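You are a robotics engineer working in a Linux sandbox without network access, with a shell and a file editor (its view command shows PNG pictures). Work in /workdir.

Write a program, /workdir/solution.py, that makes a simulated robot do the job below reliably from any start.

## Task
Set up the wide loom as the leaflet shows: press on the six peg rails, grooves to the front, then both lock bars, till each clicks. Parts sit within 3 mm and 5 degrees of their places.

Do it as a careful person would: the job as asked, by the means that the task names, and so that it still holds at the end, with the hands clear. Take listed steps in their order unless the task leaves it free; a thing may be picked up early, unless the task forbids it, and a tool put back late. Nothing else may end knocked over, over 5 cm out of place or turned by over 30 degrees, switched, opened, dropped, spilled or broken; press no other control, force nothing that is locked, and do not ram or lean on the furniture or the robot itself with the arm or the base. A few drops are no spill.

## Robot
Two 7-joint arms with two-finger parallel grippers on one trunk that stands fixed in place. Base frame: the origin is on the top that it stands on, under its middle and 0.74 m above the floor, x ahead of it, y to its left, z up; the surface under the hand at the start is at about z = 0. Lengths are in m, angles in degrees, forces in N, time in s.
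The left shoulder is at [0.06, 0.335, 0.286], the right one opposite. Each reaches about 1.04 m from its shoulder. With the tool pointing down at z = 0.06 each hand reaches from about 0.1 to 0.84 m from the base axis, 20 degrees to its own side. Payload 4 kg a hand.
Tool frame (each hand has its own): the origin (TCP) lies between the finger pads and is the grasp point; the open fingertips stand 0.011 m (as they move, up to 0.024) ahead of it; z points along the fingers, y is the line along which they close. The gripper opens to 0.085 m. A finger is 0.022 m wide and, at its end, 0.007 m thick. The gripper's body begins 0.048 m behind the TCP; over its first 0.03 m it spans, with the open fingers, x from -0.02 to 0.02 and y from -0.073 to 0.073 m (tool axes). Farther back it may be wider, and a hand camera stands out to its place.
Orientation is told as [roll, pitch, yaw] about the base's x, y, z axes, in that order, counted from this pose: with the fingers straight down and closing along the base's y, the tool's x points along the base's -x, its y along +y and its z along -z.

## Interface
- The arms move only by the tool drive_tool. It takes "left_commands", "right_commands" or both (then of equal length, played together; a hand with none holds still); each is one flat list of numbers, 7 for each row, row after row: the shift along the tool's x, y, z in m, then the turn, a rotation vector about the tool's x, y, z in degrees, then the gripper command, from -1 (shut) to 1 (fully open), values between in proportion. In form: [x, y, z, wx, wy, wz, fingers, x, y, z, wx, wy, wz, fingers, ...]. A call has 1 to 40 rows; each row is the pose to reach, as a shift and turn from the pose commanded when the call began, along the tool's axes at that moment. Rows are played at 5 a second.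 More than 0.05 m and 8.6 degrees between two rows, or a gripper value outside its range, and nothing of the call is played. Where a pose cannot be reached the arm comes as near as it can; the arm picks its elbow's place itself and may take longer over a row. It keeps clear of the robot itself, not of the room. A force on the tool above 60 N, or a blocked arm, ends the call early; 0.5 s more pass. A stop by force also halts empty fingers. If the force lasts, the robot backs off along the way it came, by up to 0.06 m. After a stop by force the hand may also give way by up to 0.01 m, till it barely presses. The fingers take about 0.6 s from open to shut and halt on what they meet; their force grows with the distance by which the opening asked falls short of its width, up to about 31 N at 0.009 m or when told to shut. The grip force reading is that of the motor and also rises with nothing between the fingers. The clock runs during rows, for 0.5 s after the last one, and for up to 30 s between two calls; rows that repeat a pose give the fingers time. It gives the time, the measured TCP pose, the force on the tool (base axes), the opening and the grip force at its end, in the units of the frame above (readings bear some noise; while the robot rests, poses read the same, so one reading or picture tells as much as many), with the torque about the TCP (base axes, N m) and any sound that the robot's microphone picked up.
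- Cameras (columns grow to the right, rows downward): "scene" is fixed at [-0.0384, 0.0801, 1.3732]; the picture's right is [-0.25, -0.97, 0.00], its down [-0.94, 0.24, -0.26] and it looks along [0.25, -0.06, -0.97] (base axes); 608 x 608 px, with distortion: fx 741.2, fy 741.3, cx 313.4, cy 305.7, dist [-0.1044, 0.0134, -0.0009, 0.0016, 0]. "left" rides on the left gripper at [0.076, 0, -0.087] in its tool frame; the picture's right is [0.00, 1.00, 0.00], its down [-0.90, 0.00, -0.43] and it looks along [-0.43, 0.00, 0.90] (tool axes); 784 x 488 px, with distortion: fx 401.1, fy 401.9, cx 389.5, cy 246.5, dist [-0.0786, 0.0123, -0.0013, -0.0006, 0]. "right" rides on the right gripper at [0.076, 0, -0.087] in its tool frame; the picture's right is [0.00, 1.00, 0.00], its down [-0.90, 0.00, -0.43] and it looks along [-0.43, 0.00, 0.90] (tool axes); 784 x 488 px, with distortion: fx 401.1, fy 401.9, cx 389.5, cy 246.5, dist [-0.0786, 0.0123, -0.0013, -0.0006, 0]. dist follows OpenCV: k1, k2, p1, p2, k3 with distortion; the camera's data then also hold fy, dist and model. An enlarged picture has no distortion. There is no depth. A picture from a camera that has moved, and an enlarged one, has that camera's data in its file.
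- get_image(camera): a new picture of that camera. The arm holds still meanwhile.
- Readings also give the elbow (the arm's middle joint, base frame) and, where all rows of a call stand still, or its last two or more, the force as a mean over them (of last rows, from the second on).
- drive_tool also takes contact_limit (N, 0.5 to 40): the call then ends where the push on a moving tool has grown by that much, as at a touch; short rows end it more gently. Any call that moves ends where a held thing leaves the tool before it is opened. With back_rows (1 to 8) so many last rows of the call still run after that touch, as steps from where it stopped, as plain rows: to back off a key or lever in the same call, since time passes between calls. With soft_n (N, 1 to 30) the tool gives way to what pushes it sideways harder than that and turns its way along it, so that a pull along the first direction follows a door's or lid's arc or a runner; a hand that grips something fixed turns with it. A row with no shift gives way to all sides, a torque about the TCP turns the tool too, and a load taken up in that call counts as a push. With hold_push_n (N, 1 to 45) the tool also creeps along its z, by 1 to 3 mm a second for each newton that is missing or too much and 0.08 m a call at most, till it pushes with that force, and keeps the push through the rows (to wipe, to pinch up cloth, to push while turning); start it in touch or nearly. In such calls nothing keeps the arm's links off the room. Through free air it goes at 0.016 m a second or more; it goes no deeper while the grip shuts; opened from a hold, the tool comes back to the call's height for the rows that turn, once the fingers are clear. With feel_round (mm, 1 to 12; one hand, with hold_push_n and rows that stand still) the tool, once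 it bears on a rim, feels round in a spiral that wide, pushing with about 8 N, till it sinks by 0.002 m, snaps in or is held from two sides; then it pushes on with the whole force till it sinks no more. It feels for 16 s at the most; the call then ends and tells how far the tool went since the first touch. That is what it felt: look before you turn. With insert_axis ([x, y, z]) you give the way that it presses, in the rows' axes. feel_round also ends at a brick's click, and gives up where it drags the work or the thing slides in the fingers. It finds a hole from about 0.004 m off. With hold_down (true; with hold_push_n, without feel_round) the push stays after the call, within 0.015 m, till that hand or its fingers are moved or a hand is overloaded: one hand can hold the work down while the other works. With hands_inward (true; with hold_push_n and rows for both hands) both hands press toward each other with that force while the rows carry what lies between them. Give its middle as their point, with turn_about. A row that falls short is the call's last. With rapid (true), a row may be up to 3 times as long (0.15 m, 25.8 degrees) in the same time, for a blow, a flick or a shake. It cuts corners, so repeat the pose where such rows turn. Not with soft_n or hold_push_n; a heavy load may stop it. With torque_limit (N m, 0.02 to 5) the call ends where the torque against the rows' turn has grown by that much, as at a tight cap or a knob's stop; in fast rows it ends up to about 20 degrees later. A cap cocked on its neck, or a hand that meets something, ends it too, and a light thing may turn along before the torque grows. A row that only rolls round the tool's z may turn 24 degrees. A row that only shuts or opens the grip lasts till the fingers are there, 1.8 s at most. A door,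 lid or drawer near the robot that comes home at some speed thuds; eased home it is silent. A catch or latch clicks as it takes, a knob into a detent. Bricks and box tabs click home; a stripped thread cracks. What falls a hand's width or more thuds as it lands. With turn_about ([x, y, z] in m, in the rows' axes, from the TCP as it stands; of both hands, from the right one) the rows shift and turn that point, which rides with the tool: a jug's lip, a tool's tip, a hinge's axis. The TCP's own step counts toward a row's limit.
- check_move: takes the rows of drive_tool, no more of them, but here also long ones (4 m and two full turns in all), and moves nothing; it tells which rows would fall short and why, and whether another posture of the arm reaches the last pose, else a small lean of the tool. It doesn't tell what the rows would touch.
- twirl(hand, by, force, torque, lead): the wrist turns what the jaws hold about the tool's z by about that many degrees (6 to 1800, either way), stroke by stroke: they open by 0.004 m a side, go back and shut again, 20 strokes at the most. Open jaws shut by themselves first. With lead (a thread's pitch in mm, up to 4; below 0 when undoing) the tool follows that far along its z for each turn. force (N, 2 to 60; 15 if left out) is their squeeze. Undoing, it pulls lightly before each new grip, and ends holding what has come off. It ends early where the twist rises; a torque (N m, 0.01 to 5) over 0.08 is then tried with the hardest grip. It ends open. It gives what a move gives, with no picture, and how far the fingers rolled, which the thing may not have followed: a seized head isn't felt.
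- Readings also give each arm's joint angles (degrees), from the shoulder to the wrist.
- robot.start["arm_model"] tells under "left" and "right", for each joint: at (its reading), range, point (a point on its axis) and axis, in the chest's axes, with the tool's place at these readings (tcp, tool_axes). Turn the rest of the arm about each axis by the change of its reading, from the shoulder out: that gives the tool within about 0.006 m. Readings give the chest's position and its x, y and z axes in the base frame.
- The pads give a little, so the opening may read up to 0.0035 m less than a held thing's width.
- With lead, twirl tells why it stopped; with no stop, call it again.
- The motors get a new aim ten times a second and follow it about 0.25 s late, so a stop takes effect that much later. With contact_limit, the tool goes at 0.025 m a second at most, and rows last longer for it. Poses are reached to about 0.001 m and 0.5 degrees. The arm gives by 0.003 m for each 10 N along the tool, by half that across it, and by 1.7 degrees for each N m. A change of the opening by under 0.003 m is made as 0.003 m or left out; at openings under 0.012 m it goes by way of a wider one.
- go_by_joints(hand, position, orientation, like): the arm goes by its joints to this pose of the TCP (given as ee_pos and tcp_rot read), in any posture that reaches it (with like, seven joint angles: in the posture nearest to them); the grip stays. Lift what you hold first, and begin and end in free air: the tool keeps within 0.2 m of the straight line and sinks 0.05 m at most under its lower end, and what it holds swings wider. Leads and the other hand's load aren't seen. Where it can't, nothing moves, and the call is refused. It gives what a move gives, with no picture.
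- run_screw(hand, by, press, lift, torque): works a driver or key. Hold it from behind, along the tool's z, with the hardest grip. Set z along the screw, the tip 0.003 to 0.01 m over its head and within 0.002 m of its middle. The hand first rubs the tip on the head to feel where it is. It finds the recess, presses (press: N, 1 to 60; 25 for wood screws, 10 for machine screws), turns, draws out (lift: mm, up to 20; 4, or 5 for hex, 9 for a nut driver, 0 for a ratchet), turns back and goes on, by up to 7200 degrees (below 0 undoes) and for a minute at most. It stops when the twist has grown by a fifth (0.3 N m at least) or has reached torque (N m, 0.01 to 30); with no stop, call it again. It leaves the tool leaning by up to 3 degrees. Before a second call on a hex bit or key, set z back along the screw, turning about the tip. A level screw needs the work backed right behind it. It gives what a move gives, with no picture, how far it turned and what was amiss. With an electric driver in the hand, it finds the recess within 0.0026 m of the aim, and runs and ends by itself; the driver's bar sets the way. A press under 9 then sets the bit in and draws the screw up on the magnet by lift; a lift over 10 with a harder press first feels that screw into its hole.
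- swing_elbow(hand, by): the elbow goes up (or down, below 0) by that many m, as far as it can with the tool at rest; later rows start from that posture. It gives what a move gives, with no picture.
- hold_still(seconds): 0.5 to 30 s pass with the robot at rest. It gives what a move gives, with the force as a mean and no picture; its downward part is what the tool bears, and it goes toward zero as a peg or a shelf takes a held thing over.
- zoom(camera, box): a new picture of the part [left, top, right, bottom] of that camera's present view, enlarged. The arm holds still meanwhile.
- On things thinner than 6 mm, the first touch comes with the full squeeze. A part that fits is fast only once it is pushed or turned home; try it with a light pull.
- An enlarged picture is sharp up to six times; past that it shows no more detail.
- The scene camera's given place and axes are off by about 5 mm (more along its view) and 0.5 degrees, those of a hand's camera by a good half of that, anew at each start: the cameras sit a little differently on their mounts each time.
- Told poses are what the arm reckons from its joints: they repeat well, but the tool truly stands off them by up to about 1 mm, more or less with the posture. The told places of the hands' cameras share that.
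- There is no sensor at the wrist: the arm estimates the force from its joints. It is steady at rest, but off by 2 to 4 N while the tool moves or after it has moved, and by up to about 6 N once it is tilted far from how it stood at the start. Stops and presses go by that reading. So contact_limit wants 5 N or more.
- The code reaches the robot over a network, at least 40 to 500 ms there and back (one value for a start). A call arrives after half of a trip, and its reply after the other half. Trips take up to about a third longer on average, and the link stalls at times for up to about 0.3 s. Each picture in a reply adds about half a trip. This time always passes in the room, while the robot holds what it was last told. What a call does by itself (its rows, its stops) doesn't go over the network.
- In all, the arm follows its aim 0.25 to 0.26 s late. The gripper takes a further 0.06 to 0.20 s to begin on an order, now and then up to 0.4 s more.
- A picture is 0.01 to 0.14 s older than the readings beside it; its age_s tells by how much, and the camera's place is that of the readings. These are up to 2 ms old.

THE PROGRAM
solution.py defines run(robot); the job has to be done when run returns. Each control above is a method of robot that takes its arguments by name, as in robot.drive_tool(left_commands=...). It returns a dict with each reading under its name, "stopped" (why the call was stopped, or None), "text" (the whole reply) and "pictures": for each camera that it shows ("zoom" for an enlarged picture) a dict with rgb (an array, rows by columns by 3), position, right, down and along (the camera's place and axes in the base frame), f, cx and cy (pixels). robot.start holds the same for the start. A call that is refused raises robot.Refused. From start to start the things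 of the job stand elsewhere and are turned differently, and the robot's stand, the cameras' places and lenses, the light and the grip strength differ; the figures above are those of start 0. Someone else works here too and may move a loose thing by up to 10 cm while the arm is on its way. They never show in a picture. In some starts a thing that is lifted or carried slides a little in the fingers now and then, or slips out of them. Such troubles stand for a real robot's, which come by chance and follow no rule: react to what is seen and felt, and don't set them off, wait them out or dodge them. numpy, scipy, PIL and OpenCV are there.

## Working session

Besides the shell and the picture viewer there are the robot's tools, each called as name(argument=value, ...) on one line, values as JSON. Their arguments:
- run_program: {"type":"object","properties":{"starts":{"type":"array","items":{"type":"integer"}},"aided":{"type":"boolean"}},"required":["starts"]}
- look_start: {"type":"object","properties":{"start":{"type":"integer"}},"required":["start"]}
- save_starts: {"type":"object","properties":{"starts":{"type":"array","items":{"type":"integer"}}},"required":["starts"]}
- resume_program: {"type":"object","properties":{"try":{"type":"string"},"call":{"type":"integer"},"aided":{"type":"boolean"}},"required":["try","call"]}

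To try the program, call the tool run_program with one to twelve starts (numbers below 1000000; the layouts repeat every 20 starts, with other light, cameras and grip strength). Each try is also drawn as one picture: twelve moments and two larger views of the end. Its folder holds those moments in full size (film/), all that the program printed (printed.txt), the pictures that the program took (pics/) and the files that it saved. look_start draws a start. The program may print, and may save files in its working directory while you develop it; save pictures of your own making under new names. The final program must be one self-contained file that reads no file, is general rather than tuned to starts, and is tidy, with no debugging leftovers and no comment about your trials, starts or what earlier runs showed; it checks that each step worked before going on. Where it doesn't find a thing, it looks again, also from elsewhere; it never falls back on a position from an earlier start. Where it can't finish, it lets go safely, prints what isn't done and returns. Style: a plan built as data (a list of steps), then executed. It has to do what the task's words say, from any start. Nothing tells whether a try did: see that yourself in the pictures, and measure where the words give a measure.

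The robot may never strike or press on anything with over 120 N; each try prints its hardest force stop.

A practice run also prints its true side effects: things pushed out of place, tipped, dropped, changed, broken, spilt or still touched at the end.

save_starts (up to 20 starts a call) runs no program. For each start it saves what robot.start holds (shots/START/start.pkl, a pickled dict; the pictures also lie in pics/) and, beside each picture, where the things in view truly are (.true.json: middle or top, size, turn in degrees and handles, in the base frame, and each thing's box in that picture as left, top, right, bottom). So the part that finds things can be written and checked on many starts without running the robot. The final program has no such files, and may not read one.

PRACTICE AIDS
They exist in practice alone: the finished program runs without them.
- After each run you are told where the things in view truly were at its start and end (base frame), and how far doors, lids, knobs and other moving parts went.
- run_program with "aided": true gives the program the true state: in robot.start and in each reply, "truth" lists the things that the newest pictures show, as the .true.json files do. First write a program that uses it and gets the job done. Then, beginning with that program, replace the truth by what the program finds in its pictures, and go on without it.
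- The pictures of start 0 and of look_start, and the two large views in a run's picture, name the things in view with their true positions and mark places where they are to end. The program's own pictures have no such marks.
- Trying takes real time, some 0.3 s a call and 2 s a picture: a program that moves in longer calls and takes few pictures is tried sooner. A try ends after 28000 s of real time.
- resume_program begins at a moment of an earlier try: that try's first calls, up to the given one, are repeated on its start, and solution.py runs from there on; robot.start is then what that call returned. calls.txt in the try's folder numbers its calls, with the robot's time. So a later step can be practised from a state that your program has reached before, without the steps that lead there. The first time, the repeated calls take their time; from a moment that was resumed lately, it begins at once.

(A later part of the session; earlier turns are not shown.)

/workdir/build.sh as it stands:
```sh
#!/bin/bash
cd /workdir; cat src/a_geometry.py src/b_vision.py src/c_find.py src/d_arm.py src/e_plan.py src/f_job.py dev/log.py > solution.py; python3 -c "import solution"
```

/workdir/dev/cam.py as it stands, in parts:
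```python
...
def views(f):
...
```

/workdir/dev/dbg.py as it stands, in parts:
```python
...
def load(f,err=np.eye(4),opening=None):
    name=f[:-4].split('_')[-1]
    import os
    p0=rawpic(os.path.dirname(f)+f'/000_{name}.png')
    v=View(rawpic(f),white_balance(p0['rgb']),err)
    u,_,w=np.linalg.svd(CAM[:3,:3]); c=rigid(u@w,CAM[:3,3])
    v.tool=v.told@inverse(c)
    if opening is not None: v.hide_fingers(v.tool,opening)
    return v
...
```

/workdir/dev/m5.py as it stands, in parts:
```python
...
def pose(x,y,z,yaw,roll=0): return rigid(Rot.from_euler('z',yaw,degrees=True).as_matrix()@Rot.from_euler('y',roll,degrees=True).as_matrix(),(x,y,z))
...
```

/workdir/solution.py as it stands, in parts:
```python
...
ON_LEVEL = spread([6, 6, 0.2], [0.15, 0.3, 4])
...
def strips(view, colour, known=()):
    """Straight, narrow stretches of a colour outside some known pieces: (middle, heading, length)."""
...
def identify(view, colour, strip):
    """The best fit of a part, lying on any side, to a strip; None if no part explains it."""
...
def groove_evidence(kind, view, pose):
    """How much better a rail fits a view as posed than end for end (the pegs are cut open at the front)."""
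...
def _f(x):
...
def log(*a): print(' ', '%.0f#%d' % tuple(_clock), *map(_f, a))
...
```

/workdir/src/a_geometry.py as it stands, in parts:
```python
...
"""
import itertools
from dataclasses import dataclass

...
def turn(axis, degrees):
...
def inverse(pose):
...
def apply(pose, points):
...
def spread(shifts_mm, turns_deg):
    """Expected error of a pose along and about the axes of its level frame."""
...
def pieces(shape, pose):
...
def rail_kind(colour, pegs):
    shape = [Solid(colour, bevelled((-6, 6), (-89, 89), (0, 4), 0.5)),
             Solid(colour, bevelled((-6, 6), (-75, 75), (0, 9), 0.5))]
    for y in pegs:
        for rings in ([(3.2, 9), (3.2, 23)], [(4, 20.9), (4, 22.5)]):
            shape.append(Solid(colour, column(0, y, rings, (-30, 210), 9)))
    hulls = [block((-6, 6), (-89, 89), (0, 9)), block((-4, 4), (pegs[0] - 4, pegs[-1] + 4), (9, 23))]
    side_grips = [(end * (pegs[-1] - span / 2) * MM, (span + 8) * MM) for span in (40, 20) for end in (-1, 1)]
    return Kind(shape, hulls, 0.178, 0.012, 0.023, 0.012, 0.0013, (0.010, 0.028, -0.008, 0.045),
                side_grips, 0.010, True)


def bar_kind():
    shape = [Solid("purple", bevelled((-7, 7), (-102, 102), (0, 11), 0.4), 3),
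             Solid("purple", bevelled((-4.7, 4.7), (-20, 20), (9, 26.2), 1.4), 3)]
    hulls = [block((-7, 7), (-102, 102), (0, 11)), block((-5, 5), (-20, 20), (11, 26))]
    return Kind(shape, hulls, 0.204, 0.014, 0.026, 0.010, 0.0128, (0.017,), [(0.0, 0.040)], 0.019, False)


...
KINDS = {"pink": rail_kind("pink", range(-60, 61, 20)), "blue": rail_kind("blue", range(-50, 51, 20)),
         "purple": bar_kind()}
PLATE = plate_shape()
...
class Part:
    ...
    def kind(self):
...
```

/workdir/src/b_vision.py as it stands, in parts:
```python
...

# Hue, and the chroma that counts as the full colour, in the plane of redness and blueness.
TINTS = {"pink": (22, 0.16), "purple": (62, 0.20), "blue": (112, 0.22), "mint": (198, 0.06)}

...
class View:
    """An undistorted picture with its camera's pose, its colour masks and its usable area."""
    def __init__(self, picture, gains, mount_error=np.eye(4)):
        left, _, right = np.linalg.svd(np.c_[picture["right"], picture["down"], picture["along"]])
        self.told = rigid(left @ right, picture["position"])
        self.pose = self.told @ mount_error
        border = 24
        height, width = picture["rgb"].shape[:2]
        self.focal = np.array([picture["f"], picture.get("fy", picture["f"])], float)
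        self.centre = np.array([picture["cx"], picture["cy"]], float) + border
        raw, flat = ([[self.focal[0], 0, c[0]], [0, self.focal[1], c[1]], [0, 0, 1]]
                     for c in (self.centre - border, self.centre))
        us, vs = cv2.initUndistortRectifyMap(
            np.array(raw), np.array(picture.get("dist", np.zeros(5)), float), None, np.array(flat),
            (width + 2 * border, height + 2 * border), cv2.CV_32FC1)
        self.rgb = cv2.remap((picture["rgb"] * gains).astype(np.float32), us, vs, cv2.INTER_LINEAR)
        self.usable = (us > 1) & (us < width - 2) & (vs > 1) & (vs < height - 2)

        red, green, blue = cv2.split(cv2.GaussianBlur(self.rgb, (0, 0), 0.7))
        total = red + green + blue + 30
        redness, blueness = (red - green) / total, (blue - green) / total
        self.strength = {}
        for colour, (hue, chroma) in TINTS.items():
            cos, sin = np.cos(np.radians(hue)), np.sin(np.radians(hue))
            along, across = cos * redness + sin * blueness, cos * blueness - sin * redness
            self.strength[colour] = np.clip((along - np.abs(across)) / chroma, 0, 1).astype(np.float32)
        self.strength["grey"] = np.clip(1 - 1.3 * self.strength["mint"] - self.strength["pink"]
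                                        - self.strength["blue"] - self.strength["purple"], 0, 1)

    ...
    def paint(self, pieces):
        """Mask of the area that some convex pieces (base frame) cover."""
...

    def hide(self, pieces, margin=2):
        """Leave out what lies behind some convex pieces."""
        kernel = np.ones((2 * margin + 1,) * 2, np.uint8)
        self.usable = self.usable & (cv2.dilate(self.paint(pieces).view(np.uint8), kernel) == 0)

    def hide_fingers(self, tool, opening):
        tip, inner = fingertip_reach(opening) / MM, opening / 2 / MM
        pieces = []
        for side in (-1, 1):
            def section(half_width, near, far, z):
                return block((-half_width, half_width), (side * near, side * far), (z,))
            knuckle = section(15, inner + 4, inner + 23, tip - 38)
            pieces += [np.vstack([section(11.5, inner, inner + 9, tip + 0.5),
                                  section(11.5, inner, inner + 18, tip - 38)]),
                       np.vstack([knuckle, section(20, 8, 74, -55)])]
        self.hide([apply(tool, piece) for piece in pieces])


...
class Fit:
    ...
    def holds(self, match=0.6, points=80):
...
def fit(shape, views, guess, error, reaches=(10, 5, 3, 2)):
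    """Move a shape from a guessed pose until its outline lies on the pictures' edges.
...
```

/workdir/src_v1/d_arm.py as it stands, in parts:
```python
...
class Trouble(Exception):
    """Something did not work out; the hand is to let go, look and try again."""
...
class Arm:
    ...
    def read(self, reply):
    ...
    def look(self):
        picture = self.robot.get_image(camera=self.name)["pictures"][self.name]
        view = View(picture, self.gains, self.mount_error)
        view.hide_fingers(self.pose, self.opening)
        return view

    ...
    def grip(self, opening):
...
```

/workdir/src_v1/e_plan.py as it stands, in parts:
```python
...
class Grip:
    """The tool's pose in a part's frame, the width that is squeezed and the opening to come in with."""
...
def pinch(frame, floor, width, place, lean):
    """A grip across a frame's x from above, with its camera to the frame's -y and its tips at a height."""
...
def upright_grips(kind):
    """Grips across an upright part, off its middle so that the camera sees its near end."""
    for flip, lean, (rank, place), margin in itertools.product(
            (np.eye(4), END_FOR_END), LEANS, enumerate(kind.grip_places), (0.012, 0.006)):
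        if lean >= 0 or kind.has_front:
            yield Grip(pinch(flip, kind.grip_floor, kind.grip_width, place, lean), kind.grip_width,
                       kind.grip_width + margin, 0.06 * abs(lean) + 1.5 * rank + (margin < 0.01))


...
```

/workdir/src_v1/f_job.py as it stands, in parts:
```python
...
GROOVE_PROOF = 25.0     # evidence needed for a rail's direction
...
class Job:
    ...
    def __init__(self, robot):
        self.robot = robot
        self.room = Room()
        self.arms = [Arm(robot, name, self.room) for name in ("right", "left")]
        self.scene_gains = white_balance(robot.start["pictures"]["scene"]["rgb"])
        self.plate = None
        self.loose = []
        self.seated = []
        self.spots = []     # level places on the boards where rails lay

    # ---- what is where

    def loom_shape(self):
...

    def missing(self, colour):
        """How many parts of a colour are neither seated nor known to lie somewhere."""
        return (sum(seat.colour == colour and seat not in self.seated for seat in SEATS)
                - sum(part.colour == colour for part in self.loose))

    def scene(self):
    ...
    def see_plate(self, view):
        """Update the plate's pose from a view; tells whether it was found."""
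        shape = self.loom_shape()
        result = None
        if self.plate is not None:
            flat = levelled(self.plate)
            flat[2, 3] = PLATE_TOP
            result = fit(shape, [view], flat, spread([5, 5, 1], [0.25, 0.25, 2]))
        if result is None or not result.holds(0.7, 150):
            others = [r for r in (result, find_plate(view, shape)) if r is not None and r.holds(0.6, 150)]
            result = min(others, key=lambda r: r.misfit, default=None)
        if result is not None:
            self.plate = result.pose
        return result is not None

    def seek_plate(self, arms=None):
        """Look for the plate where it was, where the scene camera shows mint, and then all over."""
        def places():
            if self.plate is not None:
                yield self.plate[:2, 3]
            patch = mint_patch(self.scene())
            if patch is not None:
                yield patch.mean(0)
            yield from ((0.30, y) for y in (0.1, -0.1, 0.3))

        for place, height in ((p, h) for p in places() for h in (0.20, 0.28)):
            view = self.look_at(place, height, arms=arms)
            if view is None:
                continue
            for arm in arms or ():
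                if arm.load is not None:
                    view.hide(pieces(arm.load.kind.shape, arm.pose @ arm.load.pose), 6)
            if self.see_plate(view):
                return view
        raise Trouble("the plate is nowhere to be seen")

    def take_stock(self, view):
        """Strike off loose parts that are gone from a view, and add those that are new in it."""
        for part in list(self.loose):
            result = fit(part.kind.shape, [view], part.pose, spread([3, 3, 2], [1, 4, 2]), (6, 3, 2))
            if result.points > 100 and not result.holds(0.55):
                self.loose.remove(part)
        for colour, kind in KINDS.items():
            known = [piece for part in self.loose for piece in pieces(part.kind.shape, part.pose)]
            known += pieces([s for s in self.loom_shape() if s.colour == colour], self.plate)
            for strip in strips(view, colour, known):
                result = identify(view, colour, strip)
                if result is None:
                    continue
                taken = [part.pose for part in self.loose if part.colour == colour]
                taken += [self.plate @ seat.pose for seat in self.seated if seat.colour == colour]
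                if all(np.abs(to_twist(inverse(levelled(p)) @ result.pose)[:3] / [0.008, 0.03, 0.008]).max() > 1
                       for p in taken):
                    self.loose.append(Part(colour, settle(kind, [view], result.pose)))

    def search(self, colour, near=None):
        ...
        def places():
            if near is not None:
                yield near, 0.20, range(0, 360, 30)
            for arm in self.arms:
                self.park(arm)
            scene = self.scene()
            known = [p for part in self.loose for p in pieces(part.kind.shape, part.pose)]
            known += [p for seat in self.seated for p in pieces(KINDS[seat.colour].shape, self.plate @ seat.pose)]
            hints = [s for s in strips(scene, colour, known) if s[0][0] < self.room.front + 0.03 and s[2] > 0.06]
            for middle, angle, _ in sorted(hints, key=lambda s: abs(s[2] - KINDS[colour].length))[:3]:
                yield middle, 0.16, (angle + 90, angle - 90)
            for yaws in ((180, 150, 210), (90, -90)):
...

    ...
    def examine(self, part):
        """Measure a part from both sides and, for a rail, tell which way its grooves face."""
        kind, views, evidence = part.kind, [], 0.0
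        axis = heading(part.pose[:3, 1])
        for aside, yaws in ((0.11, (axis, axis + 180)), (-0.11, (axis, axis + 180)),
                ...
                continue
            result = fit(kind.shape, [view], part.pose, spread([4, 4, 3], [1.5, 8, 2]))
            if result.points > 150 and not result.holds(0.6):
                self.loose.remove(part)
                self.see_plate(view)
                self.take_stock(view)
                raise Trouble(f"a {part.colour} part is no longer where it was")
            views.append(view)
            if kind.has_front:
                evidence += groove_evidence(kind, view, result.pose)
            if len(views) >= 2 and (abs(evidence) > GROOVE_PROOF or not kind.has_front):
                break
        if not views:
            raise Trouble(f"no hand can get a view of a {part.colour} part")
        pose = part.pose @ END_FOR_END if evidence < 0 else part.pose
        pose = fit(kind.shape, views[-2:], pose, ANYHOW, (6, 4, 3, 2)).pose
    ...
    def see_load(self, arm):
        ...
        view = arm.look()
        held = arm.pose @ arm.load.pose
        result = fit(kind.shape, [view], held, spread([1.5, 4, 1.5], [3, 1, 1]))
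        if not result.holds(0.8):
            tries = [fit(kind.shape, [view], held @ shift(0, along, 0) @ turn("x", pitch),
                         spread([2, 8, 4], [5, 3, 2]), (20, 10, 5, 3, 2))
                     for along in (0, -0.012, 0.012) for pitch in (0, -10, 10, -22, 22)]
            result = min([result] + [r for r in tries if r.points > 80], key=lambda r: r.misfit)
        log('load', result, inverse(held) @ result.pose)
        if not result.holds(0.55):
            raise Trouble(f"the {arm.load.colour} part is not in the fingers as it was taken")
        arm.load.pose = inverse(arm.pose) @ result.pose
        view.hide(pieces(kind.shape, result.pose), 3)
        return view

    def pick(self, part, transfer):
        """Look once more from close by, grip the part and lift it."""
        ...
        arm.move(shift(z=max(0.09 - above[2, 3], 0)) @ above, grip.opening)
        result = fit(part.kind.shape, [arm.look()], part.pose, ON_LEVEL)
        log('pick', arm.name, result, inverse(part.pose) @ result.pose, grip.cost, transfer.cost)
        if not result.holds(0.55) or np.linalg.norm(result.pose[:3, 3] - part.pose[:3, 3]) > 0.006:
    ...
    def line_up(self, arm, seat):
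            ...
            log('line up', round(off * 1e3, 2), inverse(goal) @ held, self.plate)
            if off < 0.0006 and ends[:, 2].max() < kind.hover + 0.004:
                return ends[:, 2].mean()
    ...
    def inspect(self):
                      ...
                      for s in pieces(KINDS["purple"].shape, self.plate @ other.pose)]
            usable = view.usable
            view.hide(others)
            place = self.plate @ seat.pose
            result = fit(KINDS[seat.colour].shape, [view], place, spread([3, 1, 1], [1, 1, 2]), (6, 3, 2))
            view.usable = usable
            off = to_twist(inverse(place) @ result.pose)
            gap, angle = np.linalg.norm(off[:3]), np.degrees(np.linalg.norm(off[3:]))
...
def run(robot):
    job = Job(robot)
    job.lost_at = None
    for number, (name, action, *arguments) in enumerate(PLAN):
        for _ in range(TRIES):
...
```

View /workdir/v/o93b.png

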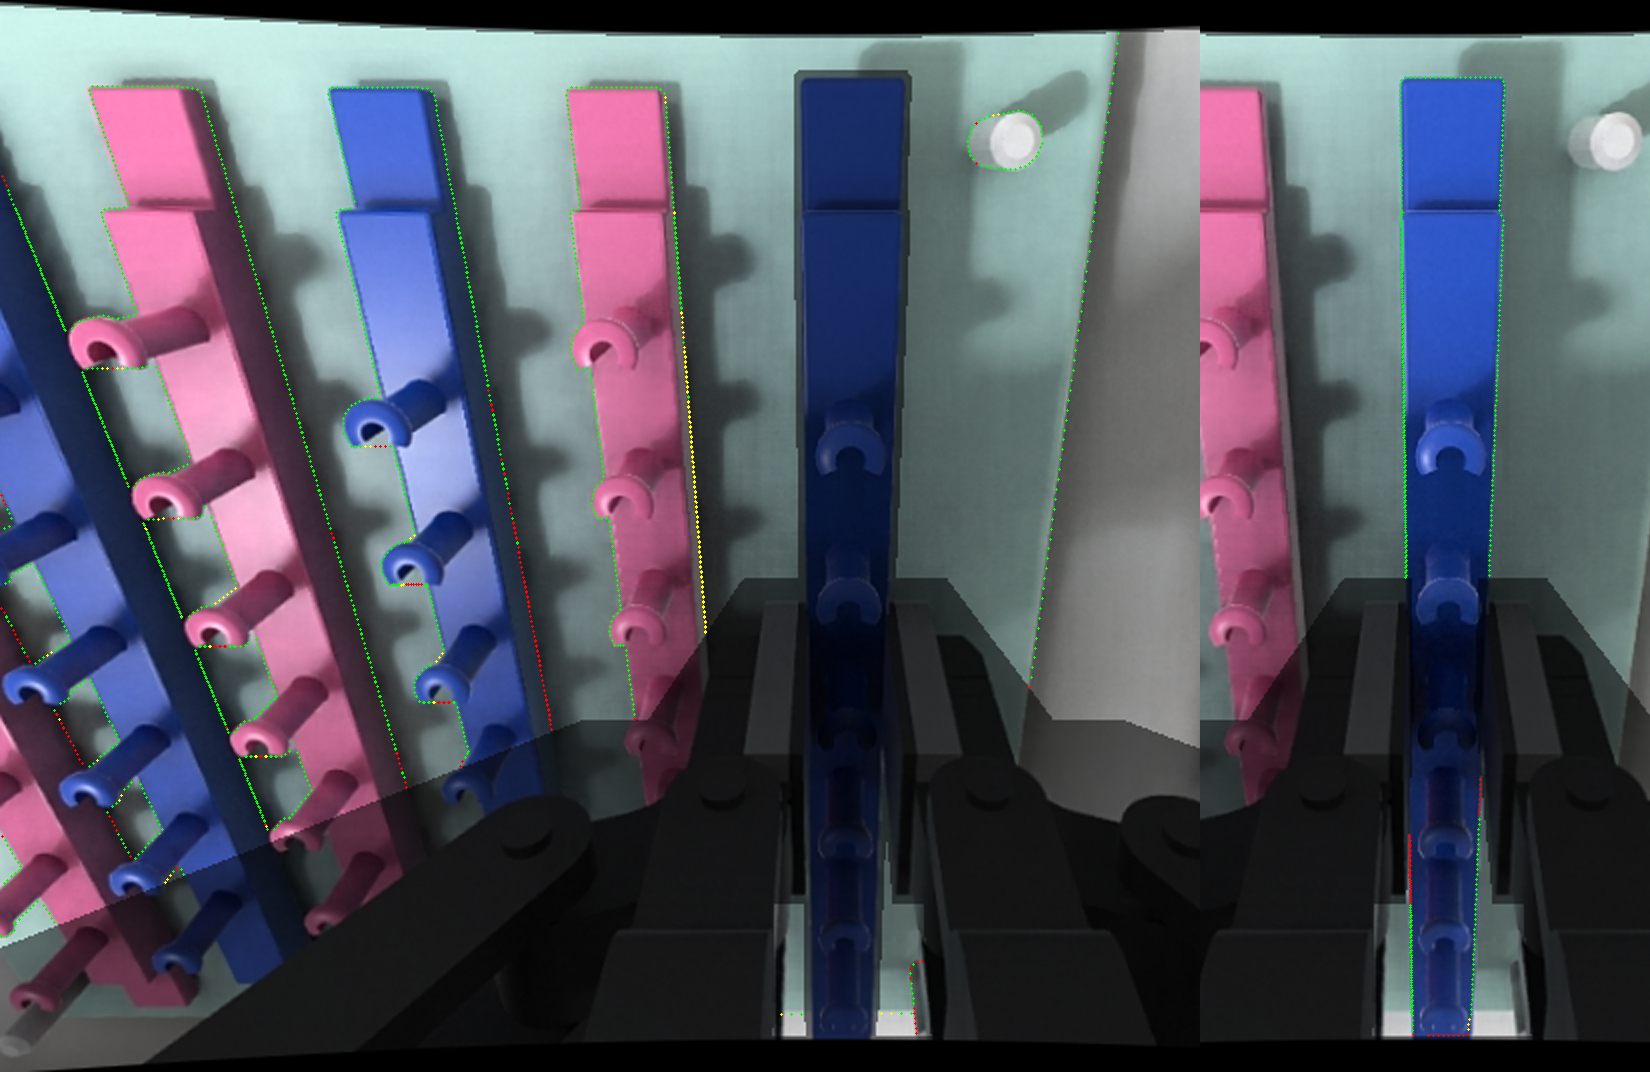

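```bash
cd /workdir && python3 - <<'EOF'
def sub(p, old, new):
    s=open(p).read(); assert s.count(old)==1,(p,old,s.count(old)); open(p,'w').write(s.replace(old,new))
B='src/b_vision.py'; J='src/f_job.py'; E='src/e_plan.py'; A='src/a_geometry.py'
sub(B,'''# Hue, and the chroma that counts as the full colour, in the plane of redness and blueness.
TINTS = {"pink": (22, 0.16), "purple": (62, 0.20), "blue": (112, 0.22), "mint": (198, 0.06)}''',
'''# In the plane of redness and blueness: hue, chroma of the full colour, strictness about the hue.
TINTS = {"pink": (20, 0.16, 1.0), "purple": (60, 0.20, 1.0), "blue": (114, 0.22, 0.75), "mint": (196, 0.05, 0.4)}''')
sub(B,"for colour, (hue, chroma) in TINTS","for colour, (hue, chroma, strictness) in TINTS")
sub(B,"(along - np.abs(across)) / chroma","(along - strictness * np.abs(across)) / chroma")
sub(B,'''    def hide(self, pieces, margin=2):
        """Leave out what lies behind some convex pieces."""
        kernel = np.ones((2 * margin + 1,) * 2, np.uint8)
        self.usable = self.usable & (cv2.dilate(self.paint(pieces).view(np.uint8), kernel) == 0)

    def hide_fingers(self, tool, opening):''','''    def without(self, pieces, margin=2):
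        """The same view with the area of some convex pieces left out."""
        rest, kernel = copy.copy(self), np.ones((2 * margin + 1,) * 2, np.uint8)
        rest.usable = self.usable & (cv2.dilate(self.paint(pieces).view(np.uint8), kernel) == 0)
        return rest

    def without_fingers(self, tool, opening):''')
sub(B,"        self.hide([apply(tool, piece) for piece in pieces])","        return self.without([apply(tool, piece) for piece in pieces])")
sub(A,"import itertools\n","import copy\nimport itertools\n")
sub(A,"(0.010, 0.028, -0.008, 0.045)","(0.018, 0.032, 0.004, 0.046)")
sub(A,"0.0128, (0.017,)","0.0128, (0.017, 0.022)")
sub('src/d_arm.py','''        view = View(picture, self.gains, self.mount_error)
        view.hide_fingers(self.pose, self.opening)
        return view''','''        return View(picture, self.gains, self.mount_error).without_fingers(self.pose, self.opening)''')
sub(E,'''        if lean >= 0 or kind.has_front:
            yield Grip(pinch(flip, kind.grip_floor, kind.grip_width, place, lean), kind.grip_width,
                       kind.grip_width + margin, 0.06 * abs(lean) + 1.5 * rank + (margin < 0.01))''',
'''        pose = pinch(np.eye(4), kind.grip_floor, kind.grip_width, place, lean)
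        ahead, _, depth = apply(inverse(pose), [0, -kind.length / 2, 0.005])
        out_of_sight = max(ahead - 0.076 - 0.125 * depth, 0)
        yield Grip(flip @ pose, kind.grip_width, kind.grip_width + margin,
                   0.06 * abs(lean) + 1.0 * rank + (margin < 0.01) + 300 * out_of_sight)''')
# job
sub(J,'''        self.spots = []     # level places on the boards where rails lay
''','''        self.spots = []     # level places on the boards where rails lay
        self.lost_at = None
''')
sub(J,"    job.lost_at = None\n    for number","    for number")
sub(J,'''    def missing(self, colour):''','''    def bodies(self, but=None, colours=KINDS):
        """Convex pieces of the seated and the loose parts."""
        placed = [(seat.colour, self.plate @ seat.pose) for seat in self.seated if seat is not but]
        placed += [(part.colour, part.pose) for part in self.loose if part is not but]
        return [piece for colour, pose in placed if colour in colours for piece in pieces(KINDS[colour].shape, pose)]

    def missing(self, colour):''')
sub(J,"                    view.hide(pieces(arm.load.kind.shape, arm.pose @ arm.load.pose), 6)","                    view = view.without(pieces(arm.load.kind.shape, arm.pose @ arm.load.pose), 6)")
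sub(J,'''            result = fit(part.kind.shape, [view], part.pose, spread([3, 3, 2], [1, 4, 2]), (6, 3, 2))
''','''            result = fit(part.kind.shape, [view.without(self.bodies(part))], part.pose,
                         spread([3, 3, 2], [1, 4, 2]), (6, 3, 2))
''')
sub(J,'''            known = [piece for part in self.loose for piece in pieces(part.kind.shape, part.pose)]
            known += pieces([s for s in self.loom_shape() if s.colour == colour], self.plate)
            for strip in strips(view, colour, known):
                result = identify(view, colour, strip)
''','''            arrows = pieces([solid for solid in PLATE if solid.colour == colour], self.plate)
            for strip in strips(view, colour, self.bodies(colours=[colour]) + arrows):
                result = identify(view.without(self.bodies()), colour, strip)
''')
sub(J,'''            scene = self.scene()
            known = [p for part in self.loose for p in pieces(part.kind.shape, part.pose)]
            known += [p for seat in self.seated for p in pieces(KINDS[seat.colour].shape, self.plate @ seat.pose)]
            hints = [s for s in strips(scene, colour, known) if s[0][0] < self.room.front + 0.03 and s[2] > 0.06]
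''','''            hints = [strip for strip in strips(self.scene(), colour, self.bodies())
                     if strip[0][0] < self.room.front + 0.03 and strip[2] > 0.06]
''')
sub(J,'''        kind, views, evidence = part.kind, [], 0.0
''','''        kind, views, evidence, misses = part.kind, [], 0.0, 0
''')
sub(J,'''            result = fit(kind.shape, [view], part.pose, spread([4, 4, 3], [1.5, 8, 2]))
            if result.points > 150 and not result.holds(0.6):
                self.loose.remove(part)
                self.see_plate(view)
                self.take_stock(view)
                raise Trouble(f"a {part.colour} part is no longer where it was")
            views.append(view)
            if kind.has_front:
                evidence += groove_evidence(kind, view, result.pose)
            if len(views) >= 2 and (abs(evidence) > GROOVE_PROOF or not kind.has_front):
                break
        if not views:
            raise Trouble(f"no hand can get a view of a {part.colour} part")
''','''            clear = view.without(self.bodies(part))
            result = fit(kind.shape, [clear], part.pose, spread([4, 4, 3], [1.5, 8, 2]))
            log('examining', result, inverse(part.pose) @ result.pose)
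            if result.holds(0.6):
                views.append(clear)
                evidence += groove_evidence(kind, clear, result.pose) if kind.has_front else 0.0
            elif result.points > 80:
                misses += 1
                if misses > 1 or result.match < 0.35:
                    self.loose.remove(part)
                    self.see_plate(view)
                    self.take_stock(view)
                    self.lost_at = part.pose[:3, 3]
                    raise Trouble(f"a {part.colour} part is no longer where it was")
            if len(views) >= 2 and (abs(evidence) > GROOVE_PROOF or not kind.has_front):
                break
        if not views:
            raise Trouble(f"no hand can get a view of a {part.colour} part")
''')
s=open(J).read()
a=s.index("        held = arm.pose @ arm.load.pose\n        result = fit(kind.shape, [view], held, spread([1.5, 4"); b=s.index("    def pick(self")
s=s[:a]+'''        held = arm.pose @ arm.load.pose
        clear = [view.without(self.bodies(colours=[arm.load.colour]))]
        result = fit(kind.shape, clear, held, spread([1.5, 6, 2], [3, 1, 1]), (30, 12, 5, 3, 2))
        if not result.holds(0.75):
            tries = [fit(kind.shape, clear, held @ turn("x", pitch), spread([2, 8, 4], [5, 3, 2]), (40, 20, 10, 5, 3, 2))
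                     for pitch in (0, -10, 10, -22, 22)]
            best = min(tries, key=lambda r: r.misfit if r.points > 80 else np.inf)
            result = best if best.match > result.match + 0.1 else result
        log('load', result, inverse(held) @ result.pose)
        if not result.holds(0.55):
            raise Trouble(f"the {arm.load.colour} part is not in the fingers as it was taken")
        arm.load.pose = inverse(arm.pose) @ result.pose
        return view.without(pieces(kind.shape, result.pose), 3)

'''+s[b:]
open(J,'w').write(s)
sub(J,"result = fit(part.kind.shape, [arm.look()], part.pose, ON_LEVEL)","result = fit(part.kind.shape, [arm.look().without(self.bodies(part))], part.pose, ON_LEVEL)")
sub(J,"grip.cost, transfer.cost)","grip.pose, grip.cost, transfer.cost)")
sub(J,"if off < 0.0006 and","if off < 0.001 and")
sub(J,'''            usable = view.usable
            view.hide(others)
''','')
sub(J,"fit(KINDS[seat.colour].shape, [view], place,","fit(KINDS[seat.colour].shape, [view.without(others)], place,")
sub(J,"            view.usable = usable\n","")
sub(J,'''        if result is not None:
            self.plate = result.pose
''','''        log('plate', result)
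        if result is not None:
            self.plate = result.pose
''')
sub('dev/dbg.py',"v.hide_fingers(v.tool,opening)","v=v.without_fingers(v.tool,opening)")
EOF
./build.sh && python3 - <<'EOF'
from solution import *
for k in ('pink','purple'):
    gs=sorted(upright_grips(KINDS[k]),key=lambda g:g.cost)
    import solution
    for g in gs[:16:2]: print(k,round(g.cost,2),solution._f(g.pose),g.opening)
EOF
```

```text
pink 0.0 <0.0 -18.0 25.3|y90.0 p0.0 r180.0> 0.024
pink 0.42 <0.0 -15.1 26.5|y90.0 p0.0 r-173.0> 0.024
pink 0.42 <0.0 15.1 26.5|y-90.0 p0.0 r-173.0> 0.024
pink 0.84 <0.0 -12.2 27.2|y90.0 p0.0 r-166.0> 0.024
pink 0.84 <0.0 12.2 27.2|y-90.0 p-0.0 r-166.0> 0.024
pink 1.0 <0.0 -18.0 25.3|y90.0 p0.0 r180.0> 0.018000000000000002
pink 1.0 <0.0 18.0 25.3|y-90.0 p0.0 r180.0> 0.018000000000000002
pink 1.2 <0.0 -9.8 27.6|y90.0 p0.0 r-160.0> 0.024
purple 0.84 <0.0 -11.2 38.7|y90.0 p0.0 r-166.0> 0.022
purple 0.97 <0.0 -14.1 38.0|y90.0 p0.0 r-173.0> 0.022
purple 1.01 <0.0 -22.0 36.8|y90.0 p0.0 r180.0> 0.022
purple 1.2 <0.0 -8.8 39.1|y90.0 p0.0 r-160.0> 0.022
purple 1.42 <0.0 -19.1 38.0|y90.0 p0.0 r-173.0> 0.022
purple 1.51 <0.0 -17.0 36.8|y90.0 p0.0 r180.0> 0.022
purple 1.84 <0.0 -11.2 38.7|y90.0 p0.0 r-166.0> 0.016
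purple 1.84 <0.0 11.2 38.7|y-90.0 p-0.0 r-166.0> 0.016
```

run_program(starts=[0,1,3])

```text
start 0: the program ran to its end; ended at 759 s after 470 calls; force stops 0; side effects: none; picture: runs/007_start0/film.png
truly, at the start (base frame, m): wide loom plate middle [0.286, -0.018, 0.017], turned -95.0 degrees; pink peg rail middle [0.308, 0.177, 0.019], turned -93.0 degrees; blue peg rail middle [0.316, 0.307, 0.019], turned -93.0 degrees; pink peg rail middle [0.33, -0.293, 0.014], turned -100.0 degrees; blue peg rail middle [0.312, 0.242, 0.019], turned -93.0 degrees; pink peg rail middle [0.33, -0.215, 0.019], turned -91.0 degrees; blue peg rail middle [0.327, -0.345, 0.019], turned -91.0 degrees; purple lock bar middle [0.445, 0.234, 0.021], turned -93.0 degrees; purple lock bar middle [0.462, -0.283, 0.021], turned -91.0 degrees; wide loom leaflet middle [0.606, -0.05, 0.133], turned -91.0 degrees; right rail board middle [0.357, -0.281, 0.004], turned -91.0 degrees; left rail board middle [0.34, 0.24, 0.004], turned -93.0 degrees
truly, at the end (base frame, m): wide loom plate middle [0.287, -0.017, 0.017], turned -95.0 degrees; pink peg rail middle [0.293, 0.057, 0.027], turned -95.0 degrees; blue peg rail middle [0.286, -0.032, 0.027], turned -95.0 degrees; pink peg rail middle [0.283, -0.062, 0.027], turned -95.0 degrees; blue peg rail middle [0.291, 0.028, 0.027], turned -95.0 degrees; pink peg rail middle [0.288, -0.002, 0.029], turned -95.0 degrees; blue peg rail middle [0.308, -0.143, 0.006], turned 86.0 degrees; purple lock bar middle [0.445, 0.234, 0.021], turned -93.0 degrees; purple lock bar middle [0.462, -0.283, 0.021], turned -91.0 degrees; right rail board middle [0.357, -0.281, 0.004], turned -91.0 degrees; yellow tie-dyed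 t-shirt middle [0.306, 0.521, 0.034], its own corners (two of the hem, then the upper outer ends) [[0.385, 0.529, 0.002], [0.314, 0.518, 0.001], [0.257, 0.619, 0.001], [0.36, 0.445, 0.001]], the middle of its top edge [0.218, 0.545, 0.008], 20% lying open; wide loom leaflet middle [0.606, -0.05, 0.133], turned -91.0 degrees
 p0.0 r0.3> <331.8 -216.6 8.0|y-90.4 p0.0 r0.0>
  718#442 pick right [m0.89 q0.38 n427] <-0.0 -0.2 0.0|y-0.0 p0.0 r0.1> <0.0 18.0 25.3|y-90.0 p0.0 r180.0> 0 0.2894
  724#445 grip 0.0118 [0.0003, 0.0, -0.0003] [-0.6, -0.1, -0.2]
  727#447 REPLY right {'stopped': 'stopped in row 4 (right hand): the held thing left the tool; the commanded pose is now the measured one', 'stopped in row 4 (right hand)': 'the held thing left the tool; the commanded pose is now the measured one'} [0.3059, -0.1092, 0.0929] [29.1, 24.8, -16.8, 124.9, 14.1, 32.0, -60.4]
press on the blue rail in lane 6: the right arm did not get through (stopped in row 4 (right hand): the held thing left the tool; the commanded pose is now the measured one)
  730#450 plate [m0.87 q0.59 n1812]
  732#452 examining [m0.77 q0.71 n551] <-5.9 -0.7 -0.3|y1.2 p-0.3 r12.3>
  735#454 examining [m0.94 q0.24 n562] <-3.4 -0.5 0.9|y0.2 p-0.1 r8.8>
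  735#454 examined blue 2 87 <307.2 -154.7 6.3|y-93.4 p0.1 r-90.2> <307.1 -154.7 6.0|y-93.4 p0.0 r-90.0>
press on the blue rail in lane 6: no hand can get hold of a blue part
  738#456 examining [m0.77 q1.02 n545] <-5.3 -0.8 -2.1|y1.7 p-1.1 r10.6>
  741#458 examining [m0.94 q0.24 n560] <-0.7 -0.4 0.5|y0.1 p0.1 r0.6>
  741#458 examined blue 2 45 <307.0 -154.5 5.8|y-93.4 p0.1 r-89.9> <307.0 -154.5 6.0|y-93.4 p0.0 r-90.0>
press on the blue rail in lane 6: no hand can get hold of a blue part
  744#460 examining [m0.77 q1.02 n545] <-5.4 -0.8 -2.7|y2.0 p-1.1 r10.7>
  747#462 examining [m0.94 q0.23 n560] <-0.3 -0.4 0.3|y-0.1 p-0.0 r0.3>
  747#462 examined blue 2 93 <306.9 -154.5 6.2|y-93.4 p0.1 r-90.2> <306.9 -154.5 6.0|y-93.4 p0.0 r-90.0>
press on the blue rail in lane 6: no hand can get hold of a blue part
  750#464 examining [m0.76 q1.02 n539] <-6.2 -1.1 -2.9|y2.3 p-1.3 r11.8>
  753#466 examining [m0.95 q0.22 n557] <-0.6 -0.2 0.3|y-0.0 p0.0 r0.4>
  753#466 examined blue 2 74 <307.0 -154.5 6.1|y-93.4 p0.1 r-90.2> <307.0 -154.5 6.0|y-93.4 p0.0 r-90.0>
press on the blue rail in lane 6: no hand can get hold of a blue part
  756#468 examining [m0.77 q1.02 n543] <-5.7 -0.9 -2.8|y2.1 p-1.3 r10.6>
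  759#470 examining [m0.94 q0.23 n562] <-0.4 -0.0 0.0|y-0.1 p-0.0 r0.6>
  759#470 examined blue 2 76 <307.1 -154.7 6.0|y-93.4 p0.1 r-90.0> <307.1 -154.7 6.0|y-93.4 p0.0 r-90.0>
press on the blue rail in lane 6: no hand can get hold of a blue part
Not done: press on the blue rail in lane 6; press on the front lock bar; press on the back lock bar; inspect the loom; clear the hands
cpu 52.9

start 1: the program ran to its end; ended at 472 s after 279 calls; force stops 1, the hardest at 60 N; side effects: none; picture: runs/007_start1/film.png
truly, at the start (base frame, m): wide loom plate middle [0.228, 0.022, 0.017], turned -93.0 degrees; pink peg rail middle [0.242, 0.227, 0.019], turned -101.0 degrees; blue peg rail middle [0.267, 0.355, 0.019], turned -101.0 degrees; pink peg rail middle [0.282, -0.264, 0.019], turned -85.0 degrees; blue peg rail middle [0.254, 0.291, 0.019], turned -101.0 degrees; pink peg rail middle [0.276, -0.199, 0.019], turned -85.0 degrees; blue peg rail middle [0.287, -0.329, 0.019], turned -85.0 degrees; purple lock bar middle [0.385, 0.266, 0.021], turned -101.0 degrees; purple lock bar middle [0.414, -0.253, 0.021], turned -85.0 degrees; wide loom leaflet middle [0.567, 0.0, 0.133], turned -91.0 degrees; left rail board middle [0.282, 0.286, 0.004], turned -101.0 degrees; right rail board middle [0.31, -0.262, 0.004], turned -85.0 degrees; yellow tie-dyed t-shirt middle [0.256, 0.571, 0.034], its own corners (two of the hem, then the upper outer ends) [[0.336, 0.579, 0.002], [0.264, 0.568, 0.001], [0.207, 0.669, 0.001], [0.311, 0.495, 0.001]], the middle of its top edge [0.168, 0.595, 0.008], 20% lying open
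truly, at the end (base frame, m): wide loom plate middle [0.229, 0.022, 0.017], turned -93.0 degrees; pink peg rail middle [0.233, 0.097, 0.027], turned -93.0 degrees; blue peg rail middle [0.232, 0.067, 0.027], turned -93.0 degrees; pink peg rail middle [0.226, -0.023, 0.027], turned -93.0 degrees; blue peg rail middle [0.228, 0.007, 0.029], turned -93.0 degrees; pink peg rail middle [0.23, 0.037, 0.027], turned -93.0 degrees; blue peg rail middle [0.225, -0.053, 0.027], turned -93.0 degrees; purple lock bar middle [0.146, 0.027, 0.033], turned -93.0 degrees; purple lock bar middle [0.414, -0.253, 0.021], turned -85.0 degrees; left rail board middle [0.282, 0.286, 0.004], turned -101.0 degrees; yellow tie-dyed t-shirt middle [0.256, 0.571, 0.034], its own corners (two of the hem, then the upper outer ends) [[0.336, 0.579, 0.002], [0.264, 0.568, 0.001], [0.207, 0.669, 0.001], [0.311, 0.495, 0.001]], the middle of its top edge [0.168, 0.595, 0.008], 20% lying open; right rail board middle [0.31, -0.262, 0.004], turned -85.0 degrees
arm would meet the robot's body; short by 0.025 m and 7.0 degrees)", 'stops so far': '1, the hardest at 60 N'} [0.1679, 0.3488, 0.2082] [-175.3, 23.9, -164.1, 142.7, 7.1, 59.9, 7.7]
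press on the back lock bar: the left arm did not get through (it fell short)
  468#274 REPLY left {'left hand out of reach, approached as far as the arm can': "row 1 (row 1: the arm would meet the robot's body; short by 0.025 m and 7.0 degrees)", 'stops so far': '1, the hardest at 60 N'} [0.1679, 0.3488, 0.2082] [-175.3, 23.9, -164.1, 142.7, 7.1, 59.9, 7.7]
press on the back lock bar: the left arm did not get through (it fell short)
  468#275 REPLY left {'left hand out of reach, approached as far as the arm can': "row 1 (row 1: the arm would meet the robot's body; short by 0.025 m and 7.0 degrees)", 'stops so far': '1, the hardest at 60 N'} [0.1679, 0.3488, 0.2082] [-175.3, 23.9, -164.1, 142.7, 7.1, 59.9, 7.7]
press on the back lock bar: the left arm did not get through (it fell short)
  469#276 REPLY left {'left hand out of reach, approached as far as the arm can': "row 1 (row 1: the arm would meet the robot's body; short by 0.025 m and 7.0 degrees)", 'stops so far': '1, the hardest at 60 N'} [0.1679, 0.3488, 0.2082] [-175.3, 23.9, -164.1, 142.7, 7.1, 59.9, 7.7]
press on the back lock bar: the left arm did not get through (it fell short)
  470#277 REPLY left {'left hand out of reach, approached as far as the arm can': "row 1 (row 1: the arm would meet the robot's body; short by 0.025 m and 7.0 degrees)", 'stops so far': '1, the hardest at 60 N'} [0.1679, 0.3488, 0.2082] [-175.3, 23.9, -164.1, 142.7, 7.1, 59.9, 7.7]
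press on the back lock bar: the left arm did not get through (it fell short)
  471#278 REPLY left {'left hand out of reach, approached as far as the arm can': "row 1 (row 1: the arm would meet the robot's body; short by 0.025 m and 7.0 degrees)", 'stops so far': '1, the hardest at 60 N'} [0.1679, 0.3488, 0.2082] [-175.3, 23.9, -164.1, 142.7, 7.1, 59.9, 7.7]
press on the back lock bar: the left arm did not get through (it fell short)
  472#279 REPLY left {'left hand out of reach, approached as far as the arm can': "row 1 (row 1: the arm would meet the robot's body; short by 0.025 m and 7.0 degrees)", 'stops so far': '1, the hardest at 60 N'} [0.1679, 0.3488, 0.2082] [-175.3, 23.9, -164.1, 142.7, 7.1, 59.9, 7.7]
press on the back lock bar: the left arm did not get through (it fell short)
Not done: press on the back lock bar; inspect the loom; clear the hands
cpu 29.3

start 3: the program ran to its end; ended at 469 s after 279 calls; force stops 0; side effects: none; picture: runs/007_start3/film.png
truly, at the start (base frame, m): wide loom plate middle [0.274, 0.019, 0.017], turned -96.0 degrees; pink peg rail middle [0.267, 0.208, 0.019], turned -88.0 degrees; blue peg rail middle [0.263, 0.338, 0.019], turned -88.0 degrees; pink peg rail middle [0.274, -0.25, 0.019], turned -90.0 degrees; blue peg rail middle [0.265, 0.273, 0.019], turned -88.0 degrees; pink peg rail middle [0.274, -0.185, 0.019], turned -90.0 degrees; blue peg rail middle [0.274, -0.315, 0.019], turned -90.0 degrees; purple lock bar middle [0.398, 0.277, 0.021], turned -88.0 degrees; purple lock bar middle [0.407, -0.25, 0.021], turned -90.0 degrees; wide loom leaflet middle [0.557, 0.062, 0.133], turned -90.0 degrees; left rail board middle [0.293, 0.274, 0.004], turned -88.0 degrees; right rail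 board middle [0.302, -0.25, 0.004], turned -90.0 degrees
truly, at the end (base frame, m): wide loom plate middle [0.274, 0.02, 0.017], turned -96.0 degrees; pink peg rail middle [0.282, 0.095, 0.027], turned -96.0 degrees; blue peg rail middle [0.263, 0.338, 0.019], turned -88.0 degrees; pink peg rail middle [0.274, -0.25, 0.019], turned -90.0 degrees; blue peg rail middle [0.265, 0.273, 0.019], turned -88.0 degrees; pink peg rail middle [0.268, -0.176, 0.019], turned -90.0 degrees; blue peg rail middle [0.274, -0.315, 0.019], turned -90.0 degrees; purple lock bar middle [0.398, 0.277, 0.021], turned -88.0 degrees; purple lock bar middle [0.407, -0.25, 0.021], turned -90.0 degrees; left rail board middle [0.293, 0.274, 0.004], turned -88.0 degrees; wide loom leaflet middle [0.557, 0.062, 0.133], turned -90.0 degrees; right rail board middle [0.302, -0.25, 0.004], turned -90.0 degrees
se now lies on the row's line, as far along as the tool got"} [0.3001, 0.0925, 0.0646] [-90.1, -45.7, -111.6, 126.7, -60.0, 47.1, 23.6]
press on the pink rail in lane 1: the left arm did not get through (stopped in row 5 (left hand): the force on the tool changed by as much as was asked; the commanded pose now lies on the row's line, as far along as the tool got)
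  371#228 REPLY left {'stopped': 'stopped in row 5 (left hand): the held thing left the tool; the commanded pose is now the measured one', 'stopped in row 5 (left hand)': 'the held thing left the tool; the commanded pose is now the measured one'} [0.2944, -0.0298, 0.0948] [-80.5, -52.1, -108.2, 107.4, -54.4, 61.2, -3.6]
while letting go: the left arm did not get through (stopped in row 5 (left hand): the held thing left the tool; the commanded pose is now the measured one)
  383#234 plate [m0.90 q0.40 n873]
  394#237 examining [m0.99 q0.23 n637] <-0.7 1.8 0.3|y-0.7 p0.1 r4.2>
  397#239 examining [m0.90 q0.34 n602] <-0.2 2.2 -0.6|y-0.7 p0.0 r2.1>
  397#239 examined pink 2 184 <282.2 18.1 21.8|y-99.2 p-0.1 r81.4> <282.2 18.1 21.8|y-99.2 p-0.1 r81.4>
moving a pink part to a better place
solution.py:1097: UserWarning: Gimbal lock detected. Setting third angle to zero since it is not possible to uniquely determine all angles.
  log('pick', arm.name, result, inverse(part.pose) @ result.pose, grip.pose, grip.cost, transfer.cost)
  399#241 pick left [m0.96 q0.40 n660] <0.2 0.0 0.3|y0.1 p0.0 r0.3> <-19.1 0.0 11.5|y90.0 p90.0 r0.0> 0 1.496
  404#244 grip 0.0227 [0.0001, 0.0004, -0.0003] [-0.1, 1.2, 0.2]
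  428#257 plate [m0.85 q0.63 n590]
  431#259 examining [m0.94 q0.49 n567] <6.2 0.4 0.6|y-0.1 p-0.6 r-21.6>
  433#261 examining [m0.84 q0.77 n475] <7.0 0.8 1.9|y-0.1 p0.3 r-24.7>
  433#261 examined pink 2 78 <270.6 -173.8 13.8|y-90.0 p0.0 r90.3> <270.6 -173.8 14.0|y-90.0 p0.0 r90.0>
standing up a pink part
  447#266 pick left [m0.88 q0.48 n587] <0.1 1.7 1.2|y-0.0 p0.1 r-0.1> <-16.0 40.0 21.8|y180.0 p0.0 r-90.0> 0 2.784
  452#269 grip 0.0476 [-0.0003, -0.0004, 0.0002] [0.5, 1.1, 1.3]
press on the pink rail in lane 1: a move of the left arm was refused: row 4 steps farther than a row can; nothing moved
Not done: press on the pink rail in lane 1; press on the pink rail in lane 3; press on the pink rail in lane 5; press on the blue rail in lane 2; press on the blue rail in lane 4; press on the blue rail in lane 6; press on the front lock bar; press on the back lock bar; inspect the loom; clear the hands
cpu 16.8
```

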